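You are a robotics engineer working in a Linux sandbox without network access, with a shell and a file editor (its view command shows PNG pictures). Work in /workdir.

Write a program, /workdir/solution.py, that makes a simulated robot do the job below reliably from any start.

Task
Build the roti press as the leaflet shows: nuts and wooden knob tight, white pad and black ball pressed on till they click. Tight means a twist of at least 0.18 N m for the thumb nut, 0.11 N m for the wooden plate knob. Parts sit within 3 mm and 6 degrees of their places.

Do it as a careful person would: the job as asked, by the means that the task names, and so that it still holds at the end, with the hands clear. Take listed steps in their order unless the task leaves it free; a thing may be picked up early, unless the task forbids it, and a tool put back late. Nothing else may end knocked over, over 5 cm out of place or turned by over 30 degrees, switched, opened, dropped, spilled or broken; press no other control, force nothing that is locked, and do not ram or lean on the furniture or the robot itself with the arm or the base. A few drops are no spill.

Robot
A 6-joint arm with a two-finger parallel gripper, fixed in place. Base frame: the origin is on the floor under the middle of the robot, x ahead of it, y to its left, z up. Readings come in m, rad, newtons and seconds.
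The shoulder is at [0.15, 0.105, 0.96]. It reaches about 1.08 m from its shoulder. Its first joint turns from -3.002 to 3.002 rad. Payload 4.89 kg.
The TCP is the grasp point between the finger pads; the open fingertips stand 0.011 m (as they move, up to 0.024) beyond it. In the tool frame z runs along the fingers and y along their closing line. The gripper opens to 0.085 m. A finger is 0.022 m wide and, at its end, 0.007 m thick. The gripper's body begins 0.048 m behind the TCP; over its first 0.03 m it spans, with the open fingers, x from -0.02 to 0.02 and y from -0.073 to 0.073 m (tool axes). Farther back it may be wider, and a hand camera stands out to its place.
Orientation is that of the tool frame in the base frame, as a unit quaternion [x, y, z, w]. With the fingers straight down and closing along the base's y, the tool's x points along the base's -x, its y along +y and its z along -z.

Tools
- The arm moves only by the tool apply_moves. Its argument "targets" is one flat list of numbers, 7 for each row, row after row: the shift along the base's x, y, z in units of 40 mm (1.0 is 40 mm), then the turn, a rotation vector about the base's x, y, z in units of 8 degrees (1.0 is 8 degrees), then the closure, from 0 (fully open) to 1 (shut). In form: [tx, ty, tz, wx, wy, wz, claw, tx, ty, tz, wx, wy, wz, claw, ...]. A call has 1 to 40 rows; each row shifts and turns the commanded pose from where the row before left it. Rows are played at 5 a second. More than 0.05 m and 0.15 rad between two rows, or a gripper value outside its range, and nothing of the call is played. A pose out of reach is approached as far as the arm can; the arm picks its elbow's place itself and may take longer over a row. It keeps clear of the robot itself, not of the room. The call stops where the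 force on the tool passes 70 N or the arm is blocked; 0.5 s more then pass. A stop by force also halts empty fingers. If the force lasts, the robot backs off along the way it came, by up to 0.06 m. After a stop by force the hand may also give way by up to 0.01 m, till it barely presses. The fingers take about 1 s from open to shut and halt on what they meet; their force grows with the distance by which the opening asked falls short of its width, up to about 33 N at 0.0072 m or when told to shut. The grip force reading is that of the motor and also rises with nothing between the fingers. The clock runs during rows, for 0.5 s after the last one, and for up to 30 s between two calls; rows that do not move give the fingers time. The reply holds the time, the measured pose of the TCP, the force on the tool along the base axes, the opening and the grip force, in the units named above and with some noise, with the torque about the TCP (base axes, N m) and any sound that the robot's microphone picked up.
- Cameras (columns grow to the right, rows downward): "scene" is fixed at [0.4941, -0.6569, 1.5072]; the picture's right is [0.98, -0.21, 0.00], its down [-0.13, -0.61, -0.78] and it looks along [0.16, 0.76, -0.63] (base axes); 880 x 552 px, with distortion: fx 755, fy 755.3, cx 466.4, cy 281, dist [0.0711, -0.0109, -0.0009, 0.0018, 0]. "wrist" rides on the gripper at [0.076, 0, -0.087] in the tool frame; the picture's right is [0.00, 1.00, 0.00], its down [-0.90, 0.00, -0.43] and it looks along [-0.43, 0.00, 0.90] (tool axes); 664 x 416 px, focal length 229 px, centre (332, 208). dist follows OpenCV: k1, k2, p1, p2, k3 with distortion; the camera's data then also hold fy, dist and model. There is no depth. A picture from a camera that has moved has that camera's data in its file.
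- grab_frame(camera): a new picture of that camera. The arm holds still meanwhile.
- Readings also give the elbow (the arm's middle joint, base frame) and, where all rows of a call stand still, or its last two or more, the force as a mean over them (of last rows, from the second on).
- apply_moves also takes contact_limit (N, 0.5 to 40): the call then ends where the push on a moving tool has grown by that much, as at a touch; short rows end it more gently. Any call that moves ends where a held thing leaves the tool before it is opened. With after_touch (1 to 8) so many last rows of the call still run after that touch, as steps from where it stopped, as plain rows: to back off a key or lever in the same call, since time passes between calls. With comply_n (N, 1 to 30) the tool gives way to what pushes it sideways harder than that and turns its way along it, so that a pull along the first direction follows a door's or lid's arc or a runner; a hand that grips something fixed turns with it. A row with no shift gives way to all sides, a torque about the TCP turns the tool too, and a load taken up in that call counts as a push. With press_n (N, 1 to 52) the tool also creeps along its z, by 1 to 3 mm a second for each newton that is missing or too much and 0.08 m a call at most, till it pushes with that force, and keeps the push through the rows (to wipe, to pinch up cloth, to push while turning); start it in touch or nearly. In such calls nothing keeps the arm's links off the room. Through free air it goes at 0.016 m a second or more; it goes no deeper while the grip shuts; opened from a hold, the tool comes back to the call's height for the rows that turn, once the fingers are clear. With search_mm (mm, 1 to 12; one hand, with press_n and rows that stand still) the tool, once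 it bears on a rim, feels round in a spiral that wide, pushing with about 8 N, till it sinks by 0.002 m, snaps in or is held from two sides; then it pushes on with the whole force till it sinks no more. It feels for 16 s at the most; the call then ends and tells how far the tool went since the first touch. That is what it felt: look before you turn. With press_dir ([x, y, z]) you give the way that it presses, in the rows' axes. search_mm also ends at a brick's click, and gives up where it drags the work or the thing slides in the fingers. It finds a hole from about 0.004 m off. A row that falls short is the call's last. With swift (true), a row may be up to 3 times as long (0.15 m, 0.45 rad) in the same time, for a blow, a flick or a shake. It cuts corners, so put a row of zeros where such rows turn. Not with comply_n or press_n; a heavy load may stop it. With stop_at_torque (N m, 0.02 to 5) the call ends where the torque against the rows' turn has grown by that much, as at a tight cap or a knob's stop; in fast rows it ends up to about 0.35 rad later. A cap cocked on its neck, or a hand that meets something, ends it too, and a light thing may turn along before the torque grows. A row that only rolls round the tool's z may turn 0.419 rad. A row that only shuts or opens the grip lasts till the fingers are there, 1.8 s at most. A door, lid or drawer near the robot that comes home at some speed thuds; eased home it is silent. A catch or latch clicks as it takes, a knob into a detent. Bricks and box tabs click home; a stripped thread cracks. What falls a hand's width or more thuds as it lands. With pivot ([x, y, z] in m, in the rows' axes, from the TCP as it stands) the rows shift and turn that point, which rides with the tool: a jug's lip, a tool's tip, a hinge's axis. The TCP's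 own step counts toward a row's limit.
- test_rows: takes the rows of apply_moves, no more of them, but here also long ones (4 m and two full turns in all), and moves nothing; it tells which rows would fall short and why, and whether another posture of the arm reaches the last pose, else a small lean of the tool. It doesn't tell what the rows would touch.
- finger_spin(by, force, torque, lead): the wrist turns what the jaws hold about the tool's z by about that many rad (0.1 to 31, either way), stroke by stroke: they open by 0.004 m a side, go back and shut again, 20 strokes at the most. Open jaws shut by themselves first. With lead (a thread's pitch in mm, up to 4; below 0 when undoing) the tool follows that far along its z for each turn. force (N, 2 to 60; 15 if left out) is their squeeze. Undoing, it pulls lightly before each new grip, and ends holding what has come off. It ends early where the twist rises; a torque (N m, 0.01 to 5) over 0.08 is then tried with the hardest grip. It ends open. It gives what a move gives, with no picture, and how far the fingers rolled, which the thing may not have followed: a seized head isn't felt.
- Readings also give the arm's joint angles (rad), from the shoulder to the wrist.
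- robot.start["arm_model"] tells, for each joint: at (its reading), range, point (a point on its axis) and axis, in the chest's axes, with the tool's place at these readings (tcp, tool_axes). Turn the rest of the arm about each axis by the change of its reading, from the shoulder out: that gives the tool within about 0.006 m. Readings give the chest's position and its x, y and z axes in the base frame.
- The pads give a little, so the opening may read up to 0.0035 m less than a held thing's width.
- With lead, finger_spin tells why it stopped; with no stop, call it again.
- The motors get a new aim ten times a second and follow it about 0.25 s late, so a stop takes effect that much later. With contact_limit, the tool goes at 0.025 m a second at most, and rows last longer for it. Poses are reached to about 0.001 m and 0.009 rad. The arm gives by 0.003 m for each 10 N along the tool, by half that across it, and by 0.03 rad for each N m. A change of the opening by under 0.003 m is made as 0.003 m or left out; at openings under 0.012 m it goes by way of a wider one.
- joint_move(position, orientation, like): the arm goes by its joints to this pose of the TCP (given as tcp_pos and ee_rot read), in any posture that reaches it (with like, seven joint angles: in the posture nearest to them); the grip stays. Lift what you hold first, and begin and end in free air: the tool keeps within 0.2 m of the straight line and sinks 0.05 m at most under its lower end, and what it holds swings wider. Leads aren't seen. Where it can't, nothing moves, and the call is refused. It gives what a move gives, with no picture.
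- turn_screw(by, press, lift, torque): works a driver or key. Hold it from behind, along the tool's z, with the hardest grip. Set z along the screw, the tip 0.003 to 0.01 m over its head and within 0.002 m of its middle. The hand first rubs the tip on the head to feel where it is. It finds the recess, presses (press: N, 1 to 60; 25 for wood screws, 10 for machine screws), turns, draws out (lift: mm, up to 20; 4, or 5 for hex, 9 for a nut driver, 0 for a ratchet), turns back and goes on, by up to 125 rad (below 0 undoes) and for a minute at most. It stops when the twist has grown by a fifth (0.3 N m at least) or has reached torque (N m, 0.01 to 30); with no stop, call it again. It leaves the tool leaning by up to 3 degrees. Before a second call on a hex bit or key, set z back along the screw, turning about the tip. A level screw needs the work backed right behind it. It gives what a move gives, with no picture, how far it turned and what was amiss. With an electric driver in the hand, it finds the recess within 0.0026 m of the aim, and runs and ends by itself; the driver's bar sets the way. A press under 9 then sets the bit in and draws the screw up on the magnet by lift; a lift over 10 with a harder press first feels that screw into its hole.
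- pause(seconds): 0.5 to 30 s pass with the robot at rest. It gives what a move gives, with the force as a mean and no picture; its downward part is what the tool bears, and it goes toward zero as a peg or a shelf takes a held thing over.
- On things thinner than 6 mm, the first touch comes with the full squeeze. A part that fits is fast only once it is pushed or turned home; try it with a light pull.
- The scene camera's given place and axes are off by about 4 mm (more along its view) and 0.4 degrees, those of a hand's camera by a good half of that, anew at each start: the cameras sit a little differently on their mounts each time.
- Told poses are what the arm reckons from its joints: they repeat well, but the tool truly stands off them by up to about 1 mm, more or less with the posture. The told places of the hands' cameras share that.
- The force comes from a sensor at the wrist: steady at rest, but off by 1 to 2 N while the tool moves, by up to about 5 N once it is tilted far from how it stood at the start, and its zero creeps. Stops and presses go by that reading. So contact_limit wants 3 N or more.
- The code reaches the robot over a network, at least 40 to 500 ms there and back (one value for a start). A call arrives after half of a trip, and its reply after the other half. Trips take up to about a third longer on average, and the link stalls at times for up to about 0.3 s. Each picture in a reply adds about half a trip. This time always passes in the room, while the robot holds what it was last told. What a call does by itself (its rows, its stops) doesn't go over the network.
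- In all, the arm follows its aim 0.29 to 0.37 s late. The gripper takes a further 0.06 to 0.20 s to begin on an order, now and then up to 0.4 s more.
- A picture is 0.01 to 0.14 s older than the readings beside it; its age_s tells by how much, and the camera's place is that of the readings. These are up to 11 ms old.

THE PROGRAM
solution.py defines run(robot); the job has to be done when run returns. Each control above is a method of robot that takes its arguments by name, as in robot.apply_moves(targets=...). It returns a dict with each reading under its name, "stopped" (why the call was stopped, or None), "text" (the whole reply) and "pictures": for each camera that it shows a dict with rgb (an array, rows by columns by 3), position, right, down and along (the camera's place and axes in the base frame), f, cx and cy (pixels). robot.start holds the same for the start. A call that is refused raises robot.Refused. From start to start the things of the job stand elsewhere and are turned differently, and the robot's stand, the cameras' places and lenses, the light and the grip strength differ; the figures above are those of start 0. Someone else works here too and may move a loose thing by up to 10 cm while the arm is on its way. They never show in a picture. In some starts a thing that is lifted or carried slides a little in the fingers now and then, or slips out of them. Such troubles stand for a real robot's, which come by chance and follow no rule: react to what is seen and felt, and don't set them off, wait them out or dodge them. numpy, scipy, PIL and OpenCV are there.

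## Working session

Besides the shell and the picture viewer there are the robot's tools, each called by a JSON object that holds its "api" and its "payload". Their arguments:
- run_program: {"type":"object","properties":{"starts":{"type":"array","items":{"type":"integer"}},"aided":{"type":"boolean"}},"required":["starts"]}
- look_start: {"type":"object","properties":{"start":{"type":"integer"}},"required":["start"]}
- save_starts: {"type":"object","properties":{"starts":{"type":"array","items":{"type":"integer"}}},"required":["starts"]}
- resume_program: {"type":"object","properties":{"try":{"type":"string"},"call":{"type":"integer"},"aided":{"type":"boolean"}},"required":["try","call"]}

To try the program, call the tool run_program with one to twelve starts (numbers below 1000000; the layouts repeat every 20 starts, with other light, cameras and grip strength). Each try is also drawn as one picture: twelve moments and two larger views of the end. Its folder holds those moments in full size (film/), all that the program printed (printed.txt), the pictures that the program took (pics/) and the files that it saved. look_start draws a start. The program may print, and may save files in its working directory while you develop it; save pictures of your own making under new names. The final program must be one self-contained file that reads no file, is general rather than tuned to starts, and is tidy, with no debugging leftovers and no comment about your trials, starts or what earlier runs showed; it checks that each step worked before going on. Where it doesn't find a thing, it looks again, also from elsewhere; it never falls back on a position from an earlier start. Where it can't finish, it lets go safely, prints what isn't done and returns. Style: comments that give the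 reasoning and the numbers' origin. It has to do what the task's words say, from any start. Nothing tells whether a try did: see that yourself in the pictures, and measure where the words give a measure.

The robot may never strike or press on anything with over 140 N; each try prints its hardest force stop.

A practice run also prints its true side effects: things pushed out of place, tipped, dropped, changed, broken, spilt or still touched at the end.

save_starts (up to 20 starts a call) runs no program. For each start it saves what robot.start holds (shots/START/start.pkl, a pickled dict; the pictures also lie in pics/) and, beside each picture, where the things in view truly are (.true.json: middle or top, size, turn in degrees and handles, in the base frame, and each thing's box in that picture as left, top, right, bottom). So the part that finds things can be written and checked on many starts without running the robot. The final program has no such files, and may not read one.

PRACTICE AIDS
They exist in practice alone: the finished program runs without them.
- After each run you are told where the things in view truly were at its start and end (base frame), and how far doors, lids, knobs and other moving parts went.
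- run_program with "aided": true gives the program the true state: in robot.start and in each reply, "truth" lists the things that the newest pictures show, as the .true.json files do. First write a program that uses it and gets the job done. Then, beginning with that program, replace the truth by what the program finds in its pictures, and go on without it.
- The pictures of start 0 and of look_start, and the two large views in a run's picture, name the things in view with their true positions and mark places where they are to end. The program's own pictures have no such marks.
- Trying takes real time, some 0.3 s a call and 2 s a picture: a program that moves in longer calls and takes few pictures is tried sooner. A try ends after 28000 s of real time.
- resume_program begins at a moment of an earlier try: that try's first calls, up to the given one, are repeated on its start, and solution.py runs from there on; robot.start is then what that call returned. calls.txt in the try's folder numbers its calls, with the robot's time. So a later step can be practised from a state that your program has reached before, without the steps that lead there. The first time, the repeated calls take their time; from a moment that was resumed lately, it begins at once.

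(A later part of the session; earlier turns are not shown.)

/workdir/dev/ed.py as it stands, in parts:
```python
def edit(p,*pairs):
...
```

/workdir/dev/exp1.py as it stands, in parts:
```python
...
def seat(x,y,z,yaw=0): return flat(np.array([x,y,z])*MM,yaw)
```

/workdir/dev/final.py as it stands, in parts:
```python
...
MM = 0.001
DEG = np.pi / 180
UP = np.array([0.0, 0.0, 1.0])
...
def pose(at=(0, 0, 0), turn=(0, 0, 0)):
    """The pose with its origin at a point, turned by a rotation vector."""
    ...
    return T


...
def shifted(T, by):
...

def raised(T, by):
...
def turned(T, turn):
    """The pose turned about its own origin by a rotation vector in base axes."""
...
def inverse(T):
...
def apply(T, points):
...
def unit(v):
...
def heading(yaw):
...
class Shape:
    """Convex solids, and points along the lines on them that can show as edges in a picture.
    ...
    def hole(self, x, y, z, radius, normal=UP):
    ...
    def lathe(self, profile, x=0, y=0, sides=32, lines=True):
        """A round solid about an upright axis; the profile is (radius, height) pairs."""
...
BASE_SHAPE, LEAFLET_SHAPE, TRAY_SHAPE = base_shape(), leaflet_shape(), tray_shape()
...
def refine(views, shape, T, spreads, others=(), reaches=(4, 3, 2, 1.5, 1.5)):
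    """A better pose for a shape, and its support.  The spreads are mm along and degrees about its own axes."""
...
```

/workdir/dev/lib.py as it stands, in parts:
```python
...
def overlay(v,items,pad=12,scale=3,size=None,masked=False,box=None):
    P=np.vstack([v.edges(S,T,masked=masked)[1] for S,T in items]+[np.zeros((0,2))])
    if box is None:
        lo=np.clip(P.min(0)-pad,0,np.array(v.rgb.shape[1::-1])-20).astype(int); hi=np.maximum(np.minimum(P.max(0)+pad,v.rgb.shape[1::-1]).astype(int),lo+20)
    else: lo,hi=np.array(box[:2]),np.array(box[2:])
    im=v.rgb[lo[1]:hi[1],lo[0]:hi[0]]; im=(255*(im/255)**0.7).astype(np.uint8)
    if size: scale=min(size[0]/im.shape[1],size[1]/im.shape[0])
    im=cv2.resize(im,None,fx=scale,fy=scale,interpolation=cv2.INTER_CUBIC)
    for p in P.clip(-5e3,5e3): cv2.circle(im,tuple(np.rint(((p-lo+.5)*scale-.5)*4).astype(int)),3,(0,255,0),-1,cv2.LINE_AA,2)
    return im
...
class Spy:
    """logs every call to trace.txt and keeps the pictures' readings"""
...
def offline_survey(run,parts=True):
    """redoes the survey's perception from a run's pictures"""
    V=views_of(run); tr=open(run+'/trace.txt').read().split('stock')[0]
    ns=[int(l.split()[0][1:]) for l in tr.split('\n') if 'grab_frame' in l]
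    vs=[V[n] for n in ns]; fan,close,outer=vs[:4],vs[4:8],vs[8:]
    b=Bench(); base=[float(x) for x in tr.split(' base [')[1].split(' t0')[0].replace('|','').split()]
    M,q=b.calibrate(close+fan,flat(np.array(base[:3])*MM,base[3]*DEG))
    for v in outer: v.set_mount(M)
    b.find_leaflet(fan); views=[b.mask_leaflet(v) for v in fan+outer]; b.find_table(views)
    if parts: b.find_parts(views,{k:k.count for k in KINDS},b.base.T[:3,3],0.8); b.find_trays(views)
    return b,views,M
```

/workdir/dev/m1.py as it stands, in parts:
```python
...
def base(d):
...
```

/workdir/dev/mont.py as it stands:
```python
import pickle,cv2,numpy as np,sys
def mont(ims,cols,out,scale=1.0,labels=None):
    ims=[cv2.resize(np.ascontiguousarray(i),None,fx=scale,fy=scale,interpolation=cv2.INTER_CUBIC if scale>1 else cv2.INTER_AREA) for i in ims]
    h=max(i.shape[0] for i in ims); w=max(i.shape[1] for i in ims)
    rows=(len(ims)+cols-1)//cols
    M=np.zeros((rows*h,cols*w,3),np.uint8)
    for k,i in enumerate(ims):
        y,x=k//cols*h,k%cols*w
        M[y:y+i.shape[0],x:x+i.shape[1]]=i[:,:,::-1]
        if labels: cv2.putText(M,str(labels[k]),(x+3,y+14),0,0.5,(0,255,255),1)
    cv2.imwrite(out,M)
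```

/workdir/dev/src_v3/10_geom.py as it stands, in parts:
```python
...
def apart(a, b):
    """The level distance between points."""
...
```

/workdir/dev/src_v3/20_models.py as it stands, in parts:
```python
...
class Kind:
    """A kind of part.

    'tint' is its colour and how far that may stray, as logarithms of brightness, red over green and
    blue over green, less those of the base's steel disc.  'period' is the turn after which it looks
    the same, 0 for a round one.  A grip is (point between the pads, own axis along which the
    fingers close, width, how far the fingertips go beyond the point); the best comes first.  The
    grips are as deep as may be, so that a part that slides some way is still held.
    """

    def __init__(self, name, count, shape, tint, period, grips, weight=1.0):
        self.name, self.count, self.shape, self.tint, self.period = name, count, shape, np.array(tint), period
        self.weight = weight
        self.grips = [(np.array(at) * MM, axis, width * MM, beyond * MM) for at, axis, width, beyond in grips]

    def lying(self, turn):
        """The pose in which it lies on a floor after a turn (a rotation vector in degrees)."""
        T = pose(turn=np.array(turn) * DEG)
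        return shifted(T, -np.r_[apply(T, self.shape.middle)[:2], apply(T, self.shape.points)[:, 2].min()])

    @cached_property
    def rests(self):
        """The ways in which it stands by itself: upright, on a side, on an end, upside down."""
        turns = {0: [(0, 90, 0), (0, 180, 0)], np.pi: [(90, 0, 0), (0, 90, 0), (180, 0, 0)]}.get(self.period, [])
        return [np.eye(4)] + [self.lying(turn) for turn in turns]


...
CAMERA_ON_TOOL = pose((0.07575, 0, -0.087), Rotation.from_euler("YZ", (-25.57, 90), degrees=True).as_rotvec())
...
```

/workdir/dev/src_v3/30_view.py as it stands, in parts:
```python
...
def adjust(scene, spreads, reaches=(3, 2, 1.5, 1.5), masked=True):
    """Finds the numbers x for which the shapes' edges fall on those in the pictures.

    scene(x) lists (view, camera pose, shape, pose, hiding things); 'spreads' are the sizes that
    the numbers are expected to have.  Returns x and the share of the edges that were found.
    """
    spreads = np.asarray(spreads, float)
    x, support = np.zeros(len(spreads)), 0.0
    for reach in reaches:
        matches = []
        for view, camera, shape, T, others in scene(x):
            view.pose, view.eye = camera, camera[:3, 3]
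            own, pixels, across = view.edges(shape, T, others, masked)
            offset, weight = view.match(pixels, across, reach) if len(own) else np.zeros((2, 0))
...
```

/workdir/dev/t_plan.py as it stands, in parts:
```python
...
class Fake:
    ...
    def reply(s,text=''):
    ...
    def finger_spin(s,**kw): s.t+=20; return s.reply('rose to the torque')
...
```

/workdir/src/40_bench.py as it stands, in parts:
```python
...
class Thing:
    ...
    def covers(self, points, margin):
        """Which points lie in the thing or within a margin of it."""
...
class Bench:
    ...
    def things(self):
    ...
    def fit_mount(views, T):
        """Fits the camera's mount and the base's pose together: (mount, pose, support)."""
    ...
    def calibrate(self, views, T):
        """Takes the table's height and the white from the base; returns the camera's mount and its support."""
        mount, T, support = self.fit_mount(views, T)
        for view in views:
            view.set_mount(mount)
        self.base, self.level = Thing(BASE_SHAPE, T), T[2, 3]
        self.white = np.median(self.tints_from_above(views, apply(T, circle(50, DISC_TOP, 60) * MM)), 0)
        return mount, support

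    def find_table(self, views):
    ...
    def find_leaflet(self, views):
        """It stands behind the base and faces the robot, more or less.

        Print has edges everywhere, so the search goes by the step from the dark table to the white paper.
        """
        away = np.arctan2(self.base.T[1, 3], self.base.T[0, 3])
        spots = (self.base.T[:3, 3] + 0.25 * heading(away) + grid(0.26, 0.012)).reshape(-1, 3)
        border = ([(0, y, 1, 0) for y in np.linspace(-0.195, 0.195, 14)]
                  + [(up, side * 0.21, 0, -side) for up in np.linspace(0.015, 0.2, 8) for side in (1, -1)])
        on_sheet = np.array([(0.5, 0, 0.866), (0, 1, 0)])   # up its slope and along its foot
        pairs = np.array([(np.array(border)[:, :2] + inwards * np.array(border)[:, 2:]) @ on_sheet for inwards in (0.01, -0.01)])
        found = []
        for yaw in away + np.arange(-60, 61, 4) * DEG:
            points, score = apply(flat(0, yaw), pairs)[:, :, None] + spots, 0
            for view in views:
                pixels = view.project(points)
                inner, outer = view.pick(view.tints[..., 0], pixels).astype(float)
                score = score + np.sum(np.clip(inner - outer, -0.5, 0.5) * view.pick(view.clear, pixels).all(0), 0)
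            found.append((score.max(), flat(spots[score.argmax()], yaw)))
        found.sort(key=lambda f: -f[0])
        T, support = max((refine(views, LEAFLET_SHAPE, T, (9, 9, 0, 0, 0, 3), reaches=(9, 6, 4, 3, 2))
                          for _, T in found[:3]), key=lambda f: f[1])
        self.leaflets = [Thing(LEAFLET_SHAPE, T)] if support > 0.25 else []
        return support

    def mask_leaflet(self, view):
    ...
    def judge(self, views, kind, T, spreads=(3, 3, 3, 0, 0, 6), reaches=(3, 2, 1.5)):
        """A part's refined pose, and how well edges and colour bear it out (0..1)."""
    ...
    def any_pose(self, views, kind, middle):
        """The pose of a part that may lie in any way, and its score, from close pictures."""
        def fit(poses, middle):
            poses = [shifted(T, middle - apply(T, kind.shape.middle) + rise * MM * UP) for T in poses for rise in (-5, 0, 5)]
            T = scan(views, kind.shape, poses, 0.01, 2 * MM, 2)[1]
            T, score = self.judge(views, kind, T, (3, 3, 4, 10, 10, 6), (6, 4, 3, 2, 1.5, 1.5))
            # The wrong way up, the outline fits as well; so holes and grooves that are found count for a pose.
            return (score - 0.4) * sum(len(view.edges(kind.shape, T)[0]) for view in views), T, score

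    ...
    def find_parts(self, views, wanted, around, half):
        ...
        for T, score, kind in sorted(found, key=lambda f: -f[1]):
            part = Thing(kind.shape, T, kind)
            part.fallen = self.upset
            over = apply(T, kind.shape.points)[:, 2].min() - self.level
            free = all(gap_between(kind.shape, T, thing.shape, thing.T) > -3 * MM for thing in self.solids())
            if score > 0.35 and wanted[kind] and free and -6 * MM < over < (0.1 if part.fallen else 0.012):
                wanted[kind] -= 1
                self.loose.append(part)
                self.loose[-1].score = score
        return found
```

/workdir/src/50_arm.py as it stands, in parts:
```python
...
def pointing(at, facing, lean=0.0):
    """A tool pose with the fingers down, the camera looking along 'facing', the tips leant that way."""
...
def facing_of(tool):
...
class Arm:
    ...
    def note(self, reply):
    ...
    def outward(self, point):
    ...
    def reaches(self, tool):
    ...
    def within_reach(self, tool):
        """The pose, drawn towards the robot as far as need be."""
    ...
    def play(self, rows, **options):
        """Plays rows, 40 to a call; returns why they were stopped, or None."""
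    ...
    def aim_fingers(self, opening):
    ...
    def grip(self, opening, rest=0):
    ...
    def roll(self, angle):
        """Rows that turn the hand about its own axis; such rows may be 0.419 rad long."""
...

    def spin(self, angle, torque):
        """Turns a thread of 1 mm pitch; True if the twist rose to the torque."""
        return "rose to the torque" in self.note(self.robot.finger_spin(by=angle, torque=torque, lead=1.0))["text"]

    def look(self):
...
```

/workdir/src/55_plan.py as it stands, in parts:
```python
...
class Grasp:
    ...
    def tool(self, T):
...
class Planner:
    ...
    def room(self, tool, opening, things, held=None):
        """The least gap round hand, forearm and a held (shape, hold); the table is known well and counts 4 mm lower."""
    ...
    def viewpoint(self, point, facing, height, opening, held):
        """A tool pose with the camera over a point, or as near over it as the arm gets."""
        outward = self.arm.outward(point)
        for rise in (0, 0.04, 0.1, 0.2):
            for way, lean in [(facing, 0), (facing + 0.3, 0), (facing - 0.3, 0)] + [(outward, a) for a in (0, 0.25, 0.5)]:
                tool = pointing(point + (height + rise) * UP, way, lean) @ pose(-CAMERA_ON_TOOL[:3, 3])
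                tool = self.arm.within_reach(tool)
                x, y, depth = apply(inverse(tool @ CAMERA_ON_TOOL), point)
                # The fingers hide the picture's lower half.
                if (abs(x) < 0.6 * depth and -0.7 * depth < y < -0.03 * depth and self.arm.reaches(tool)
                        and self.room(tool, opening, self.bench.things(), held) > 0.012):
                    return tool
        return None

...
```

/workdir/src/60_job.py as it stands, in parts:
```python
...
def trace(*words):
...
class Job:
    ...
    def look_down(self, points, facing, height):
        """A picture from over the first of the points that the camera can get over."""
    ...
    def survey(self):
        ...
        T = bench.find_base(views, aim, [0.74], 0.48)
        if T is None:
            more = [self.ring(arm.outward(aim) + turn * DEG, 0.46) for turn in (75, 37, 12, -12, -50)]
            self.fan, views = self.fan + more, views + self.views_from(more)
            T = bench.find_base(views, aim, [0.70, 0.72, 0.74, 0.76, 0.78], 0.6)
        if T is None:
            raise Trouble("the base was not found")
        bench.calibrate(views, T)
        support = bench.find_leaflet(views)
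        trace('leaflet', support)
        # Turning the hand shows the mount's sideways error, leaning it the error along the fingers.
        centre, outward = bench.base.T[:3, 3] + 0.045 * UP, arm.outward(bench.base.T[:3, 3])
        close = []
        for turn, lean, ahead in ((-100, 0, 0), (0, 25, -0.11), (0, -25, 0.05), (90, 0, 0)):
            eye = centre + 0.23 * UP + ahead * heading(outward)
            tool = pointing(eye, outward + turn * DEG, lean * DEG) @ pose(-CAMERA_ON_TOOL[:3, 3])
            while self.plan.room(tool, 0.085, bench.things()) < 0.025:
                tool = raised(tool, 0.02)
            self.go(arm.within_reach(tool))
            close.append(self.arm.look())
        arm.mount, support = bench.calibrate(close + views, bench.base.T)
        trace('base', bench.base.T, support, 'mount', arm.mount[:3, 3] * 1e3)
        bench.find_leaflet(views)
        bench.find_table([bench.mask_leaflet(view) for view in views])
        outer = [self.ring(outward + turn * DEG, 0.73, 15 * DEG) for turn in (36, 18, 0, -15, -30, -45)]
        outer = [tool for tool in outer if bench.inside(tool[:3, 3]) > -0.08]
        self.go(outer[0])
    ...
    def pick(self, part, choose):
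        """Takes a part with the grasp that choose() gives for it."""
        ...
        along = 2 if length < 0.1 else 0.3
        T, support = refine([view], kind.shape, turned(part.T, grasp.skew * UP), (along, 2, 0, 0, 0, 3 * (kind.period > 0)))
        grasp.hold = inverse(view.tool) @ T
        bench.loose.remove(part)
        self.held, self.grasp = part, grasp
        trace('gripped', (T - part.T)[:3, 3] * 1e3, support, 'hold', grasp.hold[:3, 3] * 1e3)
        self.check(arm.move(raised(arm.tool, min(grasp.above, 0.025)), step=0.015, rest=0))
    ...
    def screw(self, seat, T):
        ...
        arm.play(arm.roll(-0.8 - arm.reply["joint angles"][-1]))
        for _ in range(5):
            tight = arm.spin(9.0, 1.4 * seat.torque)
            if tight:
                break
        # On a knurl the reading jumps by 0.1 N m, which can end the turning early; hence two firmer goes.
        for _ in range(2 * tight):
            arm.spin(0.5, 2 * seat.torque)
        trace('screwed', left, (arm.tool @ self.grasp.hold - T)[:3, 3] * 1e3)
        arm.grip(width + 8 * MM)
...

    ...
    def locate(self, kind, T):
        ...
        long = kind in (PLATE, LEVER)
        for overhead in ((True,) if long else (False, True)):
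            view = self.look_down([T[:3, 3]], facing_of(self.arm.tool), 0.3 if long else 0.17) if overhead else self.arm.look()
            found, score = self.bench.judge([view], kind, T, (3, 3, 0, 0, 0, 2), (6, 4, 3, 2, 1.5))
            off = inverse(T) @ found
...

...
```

{"api": "resume_program", "payload": {"try": "024_start74", "call": 151, "aided": true}}

```text
start 74: the program ran to its end; ended at 521 s after 86 calls; force stops 0; side effects: rp nut0 is still touched; picture: runs/025_start74/film.png
truly, at the start (base frame, m): roti press base middle [0.537, 0.308, 0.792], turned -43.0 degrees; upper press plate middle [0.208, 0.519, 0.757], turned -147.0 degrees; press lever middle [0.305, 0.463, 0.757], turned 33.0 degrees; low bearing block middle [0.716, 0.14, 0.754], turned -48.0 degrees; bearing cap middle [0.479, 0.136, 0.746], turned -166.0 degrees; low bearing block middle [0.771, 0.085, 0.754], turned -46.0 degrees; bearing cap middle [0.683, -0.003, 0.75], turned -44.0 degrees; tall bearing block middle [0.934, 0.263, 0.764], turned -96.0 degrees; bearing cap middle [0.648, 0.122, 0.75], turned 39.0 degrees; tall bearing block middle [0.775, 0.154, 0.768], turned -129.0 degrees; bearing cap middle [0.727, 0.041, 0.75], turned -48.0 degrees; thumb nut middle [0.738, -0.058, 0.751], turned 135.0 degrees; thumb nut middle [0.782, -0.014, 0.751], turned 135.0 degrees; thumb nut middle [0.856, 0.009, 0.751], turned 171.0 degrees; thumb nut middle [0.985, 0.127, 0.747], turned -110.0 degrees; pressure pad middle [0.584, 0.008, 0.754], turned 135.0 degrees
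truly, at the end (base frame, m): roti press base middle [0.537, 0.308, 0.792], turned -43.0 degrees; upper press plate middle [0.521, 0.323, 0.797], turned -43.0 degrees; press lever middle [0.305, 0.463, 0.757], turned 33.0 degrees; low bearing block middle [0.49, 0.42, 0.782], turned -42.0 degrees; bearing cap middle [0.49, 0.42, 0.799], turned -43.0 degrees; low bearing block middle [0.423, 0.346, 0.782], turned -43.0 degrees; bearing cap middle [0.422, 0.347, 0.799], turned -43.0 degrees; bearing cap middle [0.648, 0.122, 0.75], turned 39.0 degrees; tall bearing block middle [0.775, 0.154, 0.768], turned -129.0 degrees; bearing cap middle [0.727, 0.041, 0.75], turned -48.0 degrees; thumb nut middle [0.479, 0.431, 0.813], turned 137.0 degrees; thumb nut middle [0.782, -0.014, 0.751], turned 135.0 degrees; thumb nut middle [0.856, 0.009, 0.751], turned 171.0 degrees; thumb nut middle [0.985, 0.127, 0.747], turned -110.0 degrees; pressure pad middle [0.584, 0.008, 0.754], turned 135.0 degrees; wooden plate knob middle [0.639, -0.047, 0.759], turned 135.0 degrees
(-82.0, [[0.537, 0.308]])
6 0.05 8 20s (-68.0, [[0.537, 0.308]]) ['fingers rolled: 6.004', 'strokes: 3']
1 0.05 8 14s (-126.0, [[0.537, 0.308]]) ['fingers rolled: 0.995', 'strokes: 2']
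1 0.12 15 15s (177.0, [[0.537, 0.308]]) ['fingers rolled: 0.995', 'strokes: 2']
2 0.25 15 22s (91.0, [[0.537, 0.308]]) ['fingers rolled: 1.03', 'strokes: 3', 'stopped: the twist at the wris']
0.5 0.36 15 6s (91.0, [[0.537, 0.308]]) ['fingers rolled: 0.506', 'strokes: 1']
0.5 0.36 15 7s (91.0, [[0.537, 0.308]]) ['fingers rolled: 0.506', 'strokes: 1']
0.5 0.36 60 14s (90.0, [[0.537, 0.308]]) ['fingers rolled: 0.506', 'strokes: 1']
0.5 0.36 60 6s (90.0, [[0.537, 0.308]]) ['fingers rolled: 0.506', 'strokes: 1']
1 0.36 60 16s (89.0, [[0.537, 0.308]]) ['fingers rolled: 0.995', 'strokes: 1']
1 0.45 60 16s (89.0, [[0.537, 0.308]]) ['fingers rolled: 0.995', 'strokes: 1']
1 0.6 60 16s (88.0, [[0.537, 0.308]]) ['fingers rolled: 0.995', 'strokes: 1']
t: 460.5
tcp_pos: [0.4781, 0.4319, 0.8347]
ee_rot: [0.847, 0.532, 0.003, -0.002]
contact_force: [-0.1, -0.1, 0.3]
mean force: [-0.16, -0.01, 0.02]
wrist_torque: [0.01, -0.04, 0.01]
gripper_width: 0.0387
gripper_force: 0.0
joint angles: [0.574, 0.473, 0.0, 1.833, 2.311, 1.567, 2.597]
elbow: [0.2179, 0.111, 1.3381]
chest position: [-0.0001, 0.0001, 0.96]
chest axes: [[1.0, 0.0, 0.0], [0.0, 1.0, 0.0], [0.0, 0.0, 1.0]]
[0.05 0.11 0.13 0.14] 88.0
[-0.17 -0.07 -0.07 -0.03] 89.0
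[-0.18 -0.08 -0.06 -0.06] 90.0
[-0.09 -0.08 -0.06 -0.04] 95.0
[-0.1  -0.06 -0.04 -0.07] 100.0
[-0.06 -0.04 -0.03 -0.04] 106.0
[-0.04 -0.03 -0.04 -0.04] 111.0
[-0.03 -0.02 -0.01 -0.03] 116.0
[-0.03 -0.01 -0.03 -0.02] 121.0
[-0.02 -0.03 -0.03 -0.02] 126.0
[-0.02 -0.02 -0.03 -0.02] 131.0
[-0.03 -0.03 -0.03 -0.03] 137.0
```

```bash
cd /workdir && cat > dev/exp_torque.py <<'EOF'
exec(open('/workdir/dev/lib.py').read())
def run(robot):
    r=Spy(robot); arm=Arm(r); arm.look(); arm.aim_fingers(0.034)
    here=arm.tool[:3,3].copy()
    def yaw():
        arm.look(); t=min((t for t in r.truth if 'nut' in t['name'] or 'knob' in t['name']),key=lambda t:apart(np.array(t['centre']),here)); return t['yaw']
    def spin(by,tq,f):
        t=arm.reply['t']; rep=arm.note(r.finger_spin(by=by,torque=tq,lead=1.0,force=f))
        print(by,tq,f,'%.0fs'%(rep['t']-t),yaw(),[l[:30] for l in rep['text'].split('\n') if l.startswith(('fingers','strokes','stopped','heard'))])
    def stroke(step,n,**kw):
        arm.grip(0.036); arm.play(arm.roll(-0.5-arm.reply['joint angles'][-1])); arm.grip(0,rest=2); y0=yaw(); q=arm.reply['joint angles'][-1]
        s=arm.play([arm.row(turn=-UP*step*DEG)]*n,**kw)
        print('stroke',step,n,kw,'rolled %.0f'%np.degrees(arm.reply['joint angles'][-1]-q),'M',arm.reply['wrist_torque'][2],y0,'->',yaw(),s and s[:30],[l for l in arm.reply['text'].split('\n') if 'heard' in l])
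    spin(9,0.05,8); spin(1,0.05,8); spin(1,0.05,8)
    for tq in (0.06,0.1,0.14,0.18,0.22): stroke(1.5,30,stop_at_torque=tq)
    stroke(4,10); stroke(10,4); stroke(22,3); stroke(22,6); stroke(22,6)
    arm.grip(0.036)
EOF
cp dev/exp_torque.py solution.py
```

```text
(no output)
```

{"api": "resume_program", "payload": {"try": "024_start74", "call": 151, "aided": true}}

```text
start 74: the program ran to its end; ended at 432 s after 68 calls; force stops 0; side effects: none; picture: runs/026_start74/film.png
truly, at the start (base frame, m): roti press base middle [0.537, 0.308, 0.792], turned -43.0 degrees; upper press plate middle [0.208, 0.519, 0.757], turned -147.0 degrees; press lever middle [0.305, 0.463, 0.757], turned 33.0 degrees; low bearing block middle [0.716, 0.14, 0.754], turned -48.0 degrees; bearing cap middle [0.479, 0.136, 0.746], turned -166.0 degrees; low bearing block middle [0.771, 0.085, 0.754], turned -46.0 degrees; bearing cap middle [0.683, -0.003, 0.75], turned -44.0 degrees; tall bearing block middle [0.934, 0.263, 0.764], turned -96.0 degrees; bearing cap middle [0.648, 0.122, 0.75], turned 39.0 degrees; tall bearing block middle [0.775, 0.154, 0.768], turned -129.0 degrees; bearing cap middle [0.727, 0.041, 0.75], turned -48.0 degrees; thumb nut middle [0.738, -0.058, 0.751], turned 135.0 degrees; thumb nut middle [0.782, -0.014, 0.751], turned 135.0 degrees; thumb nut middle [0.856, 0.009, 0.751], turned 171.0 degrees; thumb nut middle [0.985, 0.127, 0.747], turned -110.0 degrees; pressure pad middle [0.584, 0.008, 0.754], turned 135.0 degrees
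truly, at the end (base frame, m): roti press base middle [0.537, 0.308, 0.792], turned -43.0 degrees; upper press plate middle [0.521, 0.323, 0.797], turned -43.0 degrees; press lever middle [0.305, 0.463, 0.757], turned 33.0 degrees; low bearing block middle [0.49, 0.421, 0.782], turned -42.0 degrees; bearing cap middle [0.49, 0.42, 0.799], turned -43.0 degrees; low bearing block middle [0.423, 0.346, 0.782], turned -43.0 degrees; bearing cap middle [0.422, 0.347, 0.799], turned -43.0 degrees; bearing cap middle [0.648, 0.122, 0.75], turned 39.0 degrees; tall bearing block middle [0.775, 0.154, 0.768], turned -129.0 degrees; bearing cap middle [0.727, 0.041, 0.75], turned -48.0 degrees; thumb nut middle [0.479, 0.431, 0.813], turned 90.0 degrees; thumb nut middle [0.782, -0.014, 0.751], turned 135.0 degrees; thumb nut middle [0.856, 0.009, 0.751], turned 171.0 degrees; thumb nut middle [0.985, 0.127, 0.747], turned -110.0 degrees; pressure pad middle [0.584, 0.008, 0.754], turned 135.0 degrees; wooden plate knob middle [0.639, -0.047, 0.759], turned 135.0 degrees
9 0.05 8 39s 114.0 ['fingers rolled: 8.273', 'strokes: 5', 'stopped: the twist at the wris']
1 0.05 8 12s 113.0 ['fingers rolled: 0.017', 'strokes: 2', 'stopped: the twist at the wris']
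1 0.05 8 12s 112.0 ['fingers rolled: 0.0', 'strokes: 2', 'stopped: the twist at the wris']
stroke 1.5 30 {'stop_at_torque': 0.06} rolled 0 M -0.01 112.0 -> 111.0 stopped in row 2: the torque g []
stroke 1.5 30 {'stop_at_torque': 0.1} rolled 5 M -0.01 111.0 -> 106.0 stopped in row 4: the torque g []
stroke 1.5 30 {'stop_at_torque': 0.14} rolled 1 M -0.11 106.0 -> 106.0 stopped in row 3: the torque g []
stroke 1.5 30 {'stop_at_torque': 0.18} rolled 4 M -0.03 106.0 -> 103.0 stopped in row 4: the torque g []
stroke 1.5 30 {'stop_at_torque': 0.22} rolled 7 M -0.12 103.0 -> 100.0 stopped in row 6: the torque g []
stroke 4 10 {} rolled 40 M 0.0 101.0 -> 92.0 None []
stroke 10 4 {} rolled 40 M 0.01 92.0 -> 92.0 None []
stroke 22 3 {} rolled 66 M 0.12 92.0 -> 91.0 None []
stroke 22 6 {} rolled 132 M 0.0 91.0 -> 90.0 None []
stroke 22 6 {} rolled 132 M 0.01 90.0 -> 90.0 None []
```

```bash
cd /workdir && cat > /tmp/e5.py <<'EOF'
exec(open('/workdir/dev/ed.py').read())
edit('50_arm.py',
("""    def spin(self, angle, torque):
""","""    def spin(self, angle, torque, squeeze=15):
"""),
("""        return "rose to the torque" in self.note(self.robot.finger_spin(by=angle, torque=torque, lead=1.0))["text"]
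""","""        reply = self.note(self.robot.finger_spin(by=angle, torque=torque, force=squeeze, lead=1.0))
        return "rose to the torque" in reply["text"]
"""))
edit('60_job.py',
("""        for _ in range(5):
            tight = arm.spin(9.0, 1.4 * seat.torque)
            if tight:
                break
        # On a knurl the reading jumps by 0.1 N m, which can end the turning early; hence two firmer goes.
        for _ in range(2 * tight):
            arm.spin(0.5, 2 * seat.torque)
""","""        tight = any(arm.spin(7.0, 1.4 * seat.torque, squeeze) for squeeze in (15, 15, 25, 25, 25))
        # On a knurl the reading jumps by 0.1 N m, which can end the turning early; so two goes with the
        # hardest grip follow.  They end at twice the torque asked for, or the fingers slip before that.
        for _ in range(2):
            tight |= arm.spin(0.5, 2 * seat.torque, 60)
"""))
edit('40_bench.py',
("""        self.leaflets = [Thing(LEAFLET_SHAPE, T)] if support > 0.25 else []
        return support
""","""        self.leaflets = [Thing(LEAFLET_SHAPE, T)] if support > 0.25 else []
"""),
("""                self.loose[-1].score = score
        return found
""","""                self.loose[-1].score = score
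"""),
("""returns the camera's mount and its support.\"\"\"
        mount, T, support = self.fit_mount(views, T)""","""returns the camera's mount.\"\"\"
        mount, T, _ = self.fit_mount(views, T)"""),
("        return mount, support\n","        return mount\n"))
edit('60_job.py',
("""        support = bench.find_leaflet(views)
        trace('leaflet', support)
""","""        bench.find_leaflet(views)
"""),
("arm.mount, support = bench.calibrate(","arm.mount = bench.calibrate("),
("trace('base', bench.base.T, support, 'mount'","trace('base', bench.base.T, 'mount'"),
("""        T, support = refine([view], kind.shape, turned(part.T, grasp.skew * UP), (along, 2, 0, 0, 0, 3 * (kind.period > 0)))
""","""        T = refine([view], kind.shape, turned(part.T, grasp.skew * UP), (along, 2, 0, 0, 0, 3 * (kind.period > 0)))[0]
"""),
("(T - part.T)[:3, 3] * 1e3, support, 'hold'","(T - part.T)[:3, 3] * 1e3, 'hold'"),
)
EOF
python3 /tmp/e5.py; sed -i 's/M,q=b.calibrate/M=b.calibrate/' dev/lib.py; cat dev/doc.txt; python3 dev/build.py; awk 'length>120{print FILENAME":"FNR": "$0}' src/*.py | grep -v "trace("; python3 -m pyflakes dev/final.py 2>&1 | head; grep -n "masked" src/*.py; grep -n "self.dist\b\|undistort" src/*.py
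```

```text
"""Builds the roti press in the order of its leaflet."""
1819 lines; longest 133
src/20_models.py:70:     return Shape().lathe([(9.8, 0), (9.8, 9)]).lathe([(11, 9), (14.4, 15.4), (14.4, 27.8), (8, 34.3)]).hole(0, 0, 0, 4.2, -UP)
src/20_models.py:124: LOW = Kind("low block", 2, bearing_shape(51.8, 19.8, LOW_H, UP), WOOD, np.pi, [((0, 0, 13), 1, 20, 9), ((0, 0, 13), 0, 52, 9)])
src/20_models.py:125: TALL = Kind("tall block", 2, bearing_shape(51.8, 19.8, TALL_H, UP), WOOD, np.pi, [((0, 0, 38), 1, 20, 10), ((0, 0, 38), 0, 52, 10)])
src/20_models.py:126: CAP = Kind("cap", 4, bearing_shape(51.4, 19.4, CAP_H, -UP), BLACK, np.pi, [((0, 0, 7.5), 0, 52, 5.4), ((0, 0, 7.5), 1, 20, 5.4)])
src/30_view.py:67:             cuts = points[front] + (points[back] - points[front]) * (depth[front] / (depth[front] - depth[back]))[:, None]
src/40_bench.py:171:         pairs = np.array([(np.array(border)[:, :2] + inwards * np.array(border)[:, 2:]) @ on_sheet for inwards in (0.01, -0.01)])
src/40_bench.py:217:             poses = [shifted(T, middle - apply(T, kind.shape.middle) + rise * MM * UP) for T in poses for rise in (-5, 0, 5)]
src/40_bench.py:227:         found += [fit([turned(T, lean * DEG * heading(way * DEG)) for lean in (15, 30) for way in ways], apply(T, kind.shape.middle))
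src/40_bench.py:260:             points[np.any([thing.covers(under, 0) for thing in [self.base] + self.fitted], 0), 2] = self.level + height * MM
src/40_bench.py:276:                     found.append((*(self.any_pose(seeing, kind, at) if self.upset else self.judge(seeing, kind, T)), kind))
src/50_arm.py:86:         elbow = self.SHOULDER + foot * along + np.sqrt(max(self.UPPER ** 2 - foot ** 2, 0)) * unit(UP - along[2] * along)
src/55_plan.py:228:             for way, lean in [(facing, 0), (facing + 0.3, 0), (facing - 0.3, 0)] + [(outward, a) for a in (0, 0.25, 0.5)]:
src/60_job.py:463:             view = self.look_down([T[:3, 3]], facing_of(self.arm.tool), 0.3 if long else 0.17) if overhead else self.arm.look()
python3.13: No module named pyflakes
src/30_view.py:75:    def edges(self, shape, T, others=(), masked=True):
src/30_view.py:80:        keep = self.pick(self.clear, pixels) if masked else np.ones(len(own), bool)
src/30_view.py:130:def adjust(scene, spreads, reaches=(3, 2, 1.5, 1.5), masked=True):
src/30_view.py:142:            own, pixels, across = view.edges(shape, T, others, masked)
src/30_view.py:15:        self.dist = np.array(picture.get("dist", np.zeros(5)), float)
src/30_view.py:36:        if self.dist.any():
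src/30_view.py:37:            k1, k2, p1, p2, k3 = self.dist
src/30_view.py:47:        xy = cv2.undistortPoints(xy, np.eye(3), self.dist).reshape(-1, 2)
```

```bash
cd /workdir && cat > /tmp/e6.py <<'EOF'
exec(open('/workdir/dev/ed.py').read())
edit('20_models.py',
("""    return Shape().lathe([(9.8, 0), (9.8, 9)]).lathe([(11, 9), (14.4, 15.4), (14.4, 27.8), (8, 34.3)]).hole(0, 0, 0, 4.2, -UP)
""","""    shape = Shape().lathe([(9.8, 0), (9.8, 9)]).lathe([(11, 9), (14.4, 15.4), (14.4, 27.8), (8, 34.3)])
    return shape.hole(0, 0, 0, 4.2, -UP)
"""),
("WOOD, np.pi, [((0, 0, 13), 1, 20, 9),","WOOD, np.pi,\n           [((0, 0, 13), 1, 20, 9),"),
("WOOD, np.pi, [((0, 0, 38), 1, 20, 10),","WOOD, np.pi,\n            [((0, 0, 38), 1, 20, 10),"),
("BLACK, np.pi, [((0, 0, 7.5), 0, 52, 5.4),","BLACK, np.pi,\n           [((0, 0, 7.5), 0, 52, 5.4),"),
("""    grips are as deep as may be, so that a part that slides some way is still held.
""","""    grips are as deep as may be, so that a part that slides some way is still held.  'weight' is
    the most that it weighs, in newtons.
"""))
edit('30_view.py',
("""            cuts = points[front] + (points[back] - points[front]) * (depth[front] / (depth[front] - depth[back]))[:, None]
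""","""            share = depth[front] / (depth[front] - depth[back])
            cuts = points[front] + (points[back] - points[front]) * share[:, None]
"""),
("def edges(self, shape, T, others=(), masked=True):","def edges(self, shape, T, others=()):"),
("self.pick(self.clear, pixels) if masked else np.ones(len(own), bool)","self.pick(self.clear, pixels)"),
("def adjust(scene, spreads, reaches=(3, 2, 1.5, 1.5), masked=True):","def adjust(scene, spreads, reaches=(3, 2, 1.5, 1.5)):"),
("view.edges(shape, T, others, masked)","view.edges(shape, T, others)"),
("""    the numbers are expected to have.  Returns x and the share of the edges that were found.
""","""    the numbers are expected to have; 'reaches' tell how many pixels away edges are sought, round
    by round.  Returns x and its support: the share of the edges that were found.
"""))
edit('40_bench.py',
("""        border = ([(0, y, 1, 0) for y in np.linspace(-0.195, 0.195, 14)]
                  + [(up, side * 0.21, 0, -side) for up in np.linspace(0.015, 0.2, 8) for side in (1, -1)])
        on_sheet = np.array([(0.5, 0, 0.866), (0, 1, 0)])   # up its slope and along its foot
        pairs = np.array([(np.array(border)[:, :2] + inwards * np.array(border)[:, 2:]) @ on_sheet for inwards in (0.01, -0.01)])
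""","""        # Points on the sheet's foot and sides, each with the way inwards, as (up its slope, along its foot).
        border = np.array([(0, y, 1, 0) for y in np.linspace(-0.195, 0.195, 14)]
                          + [(up, side * 0.21, 0, -side) for up in np.linspace(0.015, 0.2, 8) for side in (1, -1)])
        on_sheet = np.array([(0.5, 0, 0.866), (0, 1, 0)])
        pairs = np.array([(border[:, :2] + inwards * border[:, 2:]) @ on_sheet for inwards in (0.01, -0.01)])
"""),
("""        def fit(poses, middle):
            poses = [shifted(T, middle - apply(T, kind.shape.middle) + rise * MM * UP) for T in poses for rise in (-5, 0, 5)]
""","""        def fit(poses, at):
            poses = [shifted(T, at - apply(T, kind.shape.middle)) for T in poses]
            poses = [raised(T, rise * MM) for T in poses for rise in (-5, 0, 5)]
"""),
("""        found += [fit([turned(T, lean * DEG * heading(way * DEG)) for lean in (15, 30) for way in ways], apply(T, kind.shape.middle))
                  for _, T, _ in sorted(found, key=lambda f: -f[0])[:4] for ways in np.arange(0, 360, 30).reshape(2, 6)]
""","""        for (_, T, _), half in product(sorted(found, key=lambda f: -f[0])[:4], (0, 180)):
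            leans = [lean * DEG * heading((half + way) * DEG) for lean in (15, 30) for way in range(0, 180, 30)]
            found.append(fit([turned(T, lean) for lean in leans], apply(T, kind.shape.middle)))
"""),
("""            points[np.any([thing.covers(under, 0) for thing in [self.base] + self.fitted], 0), 2] = self.level + height * MM
""","""            on_press = np.any([thing.covers(under, 0) for thing in [self.base] + self.fitted], 0)
            points[on_press, 2] = self.level + height * MM
"""),
("""                    found.append((*(self.any_pose(seeing, kind, at) if self.upset else self.judge(seeing, kind, T)), kind))
""","""                    T, score = self.any_pose(seeing, kind, at) if self.upset else self.judge(seeing, kind, T)
                    found.append((T, score, kind))
"""))
edit('50_arm.py',
("""        elbow = self.SHOULDER + foot * along + np.sqrt(max(self.UPPER ** 2 - foot ** 2, 0)) * unit(UP - along[2] * along)
""","""        rise = np.sqrt(max(self.UPPER ** 2 - foot ** 2, 0))
        elbow = self.SHOULDER + foot * along + rise * unit(UP - along[2] * along)
"""))
edit('55_plan.py',
("""        outward = self.arm.outward(point)
        for rise in (0, 0.04, 0.1, 0.2):
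            for way, lean in [(facing, 0), (facing + 0.3, 0), (facing - 0.3, 0)] + [(outward, a) for a in (0, 0.25, 0.5)]:
                tool = pointing(point + (height + rise) * UP, way, lean) @ pose(-CAMERA_ON_TOOL[:3, 3])
                tool = self.arm.within_reach(tool)
                x, y, depth = apply(inverse(tool @ CAMERA_ON_TOOL), point)
                # The fingers hide the picture's lower half.
                if (abs(x) < 0.6 * depth and -0.7 * depth < y < -0.03 * depth and self.arm.reaches(tool)
                        and self.room(tool, opening, self.bench.things(), held) > 0.012):
                    return tool
""","""        ways = [(facing + turn, 0) for turn in (0, 0.3, -0.3)]
        ways += [(self.arm.outward(point), lean) for lean in (0, 0.25, 0.5)]
        for rise, (way, lean) in product((0, 0.04, 0.1, 0.2), ways):
            tool = pointing(point + (height + rise) * UP, way, lean) @ pose(-CAMERA_ON_TOOL[:3, 3])
            tool = self.arm.within_reach(tool)
            x, y, depth = apply(inverse(tool @ CAMERA_ON_TOOL), point)
            # The fingers hide the picture's lower half.
            if (abs(x) < 0.6 * depth and -0.7 * depth < y < -0.03 * depth and self.arm.reaches(tool)
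                    and self.room(tool, opening, self.bench.things(), held) > 0.012):
                return tool
"""))
edit('60_job.py',
("""        for overhead in ((True,) if long else (False, True)):
            view = self.look_down([T[:3, 3]], facing_of(self.arm.tool), 0.3 if long else 0.17) if overhead else self.arm.look()
""","""        for height in ((0.3,) if long else (None, 0.17)):
            view = self.look_down([T[:3, 3]], facing_of(self.arm.tool), height) if height else self.arm.look()
"""))
EOF
python3 /tmp/e6.py; sed -i 's/v.edges(S,T,masked=masked)/v.edges(S,T)/' dev/lib.py
cat > dev/doc.txt <<'EOF'
"""Builds the roti press in the order of its leaflet.

Seeing.  Base, parts, trays and leaflet are known as solid shapes.  A shape is found by sliding its
edges over the hand camera's pictures, and measured by fitting them to the pictures' edges.  The
same fit on the base also yields the camera's true mount and the table's height.

Planning.  Grasps, free spots and ways are chosen by the room that hand, arm and held part have
among those shapes.  A part that is hemmed in or too far out for an upright hand is first set down
somewhere better; one that has fallen over is stood up again.

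Fitting.  Each part is looked at just before it is taken, and again in the fingers over its seat.
It is lowered by feel.  Nuts and knob are turned till the twist rises, pad and ball are pushed till
they click, and all other parts are checked in a picture.  When a step goes wrong, the robot looks
round again and repeats it; after five failures in one step it clears its hand and says what is left.
"""
EOF
python3 dev/build.py; awk 'length>120{print FILENAME":"FNR": "$0}' dev/final.py; timeout 200 python3 dev/t_plan.py 9 18 2>&1 | grep "^start"; cp dev/final.py solution.py
```

```text
1846 lines; longest 120
start 9 done 17 sim 990 cpu 6
start 18 done 17 sim 1004 cpu 10
```

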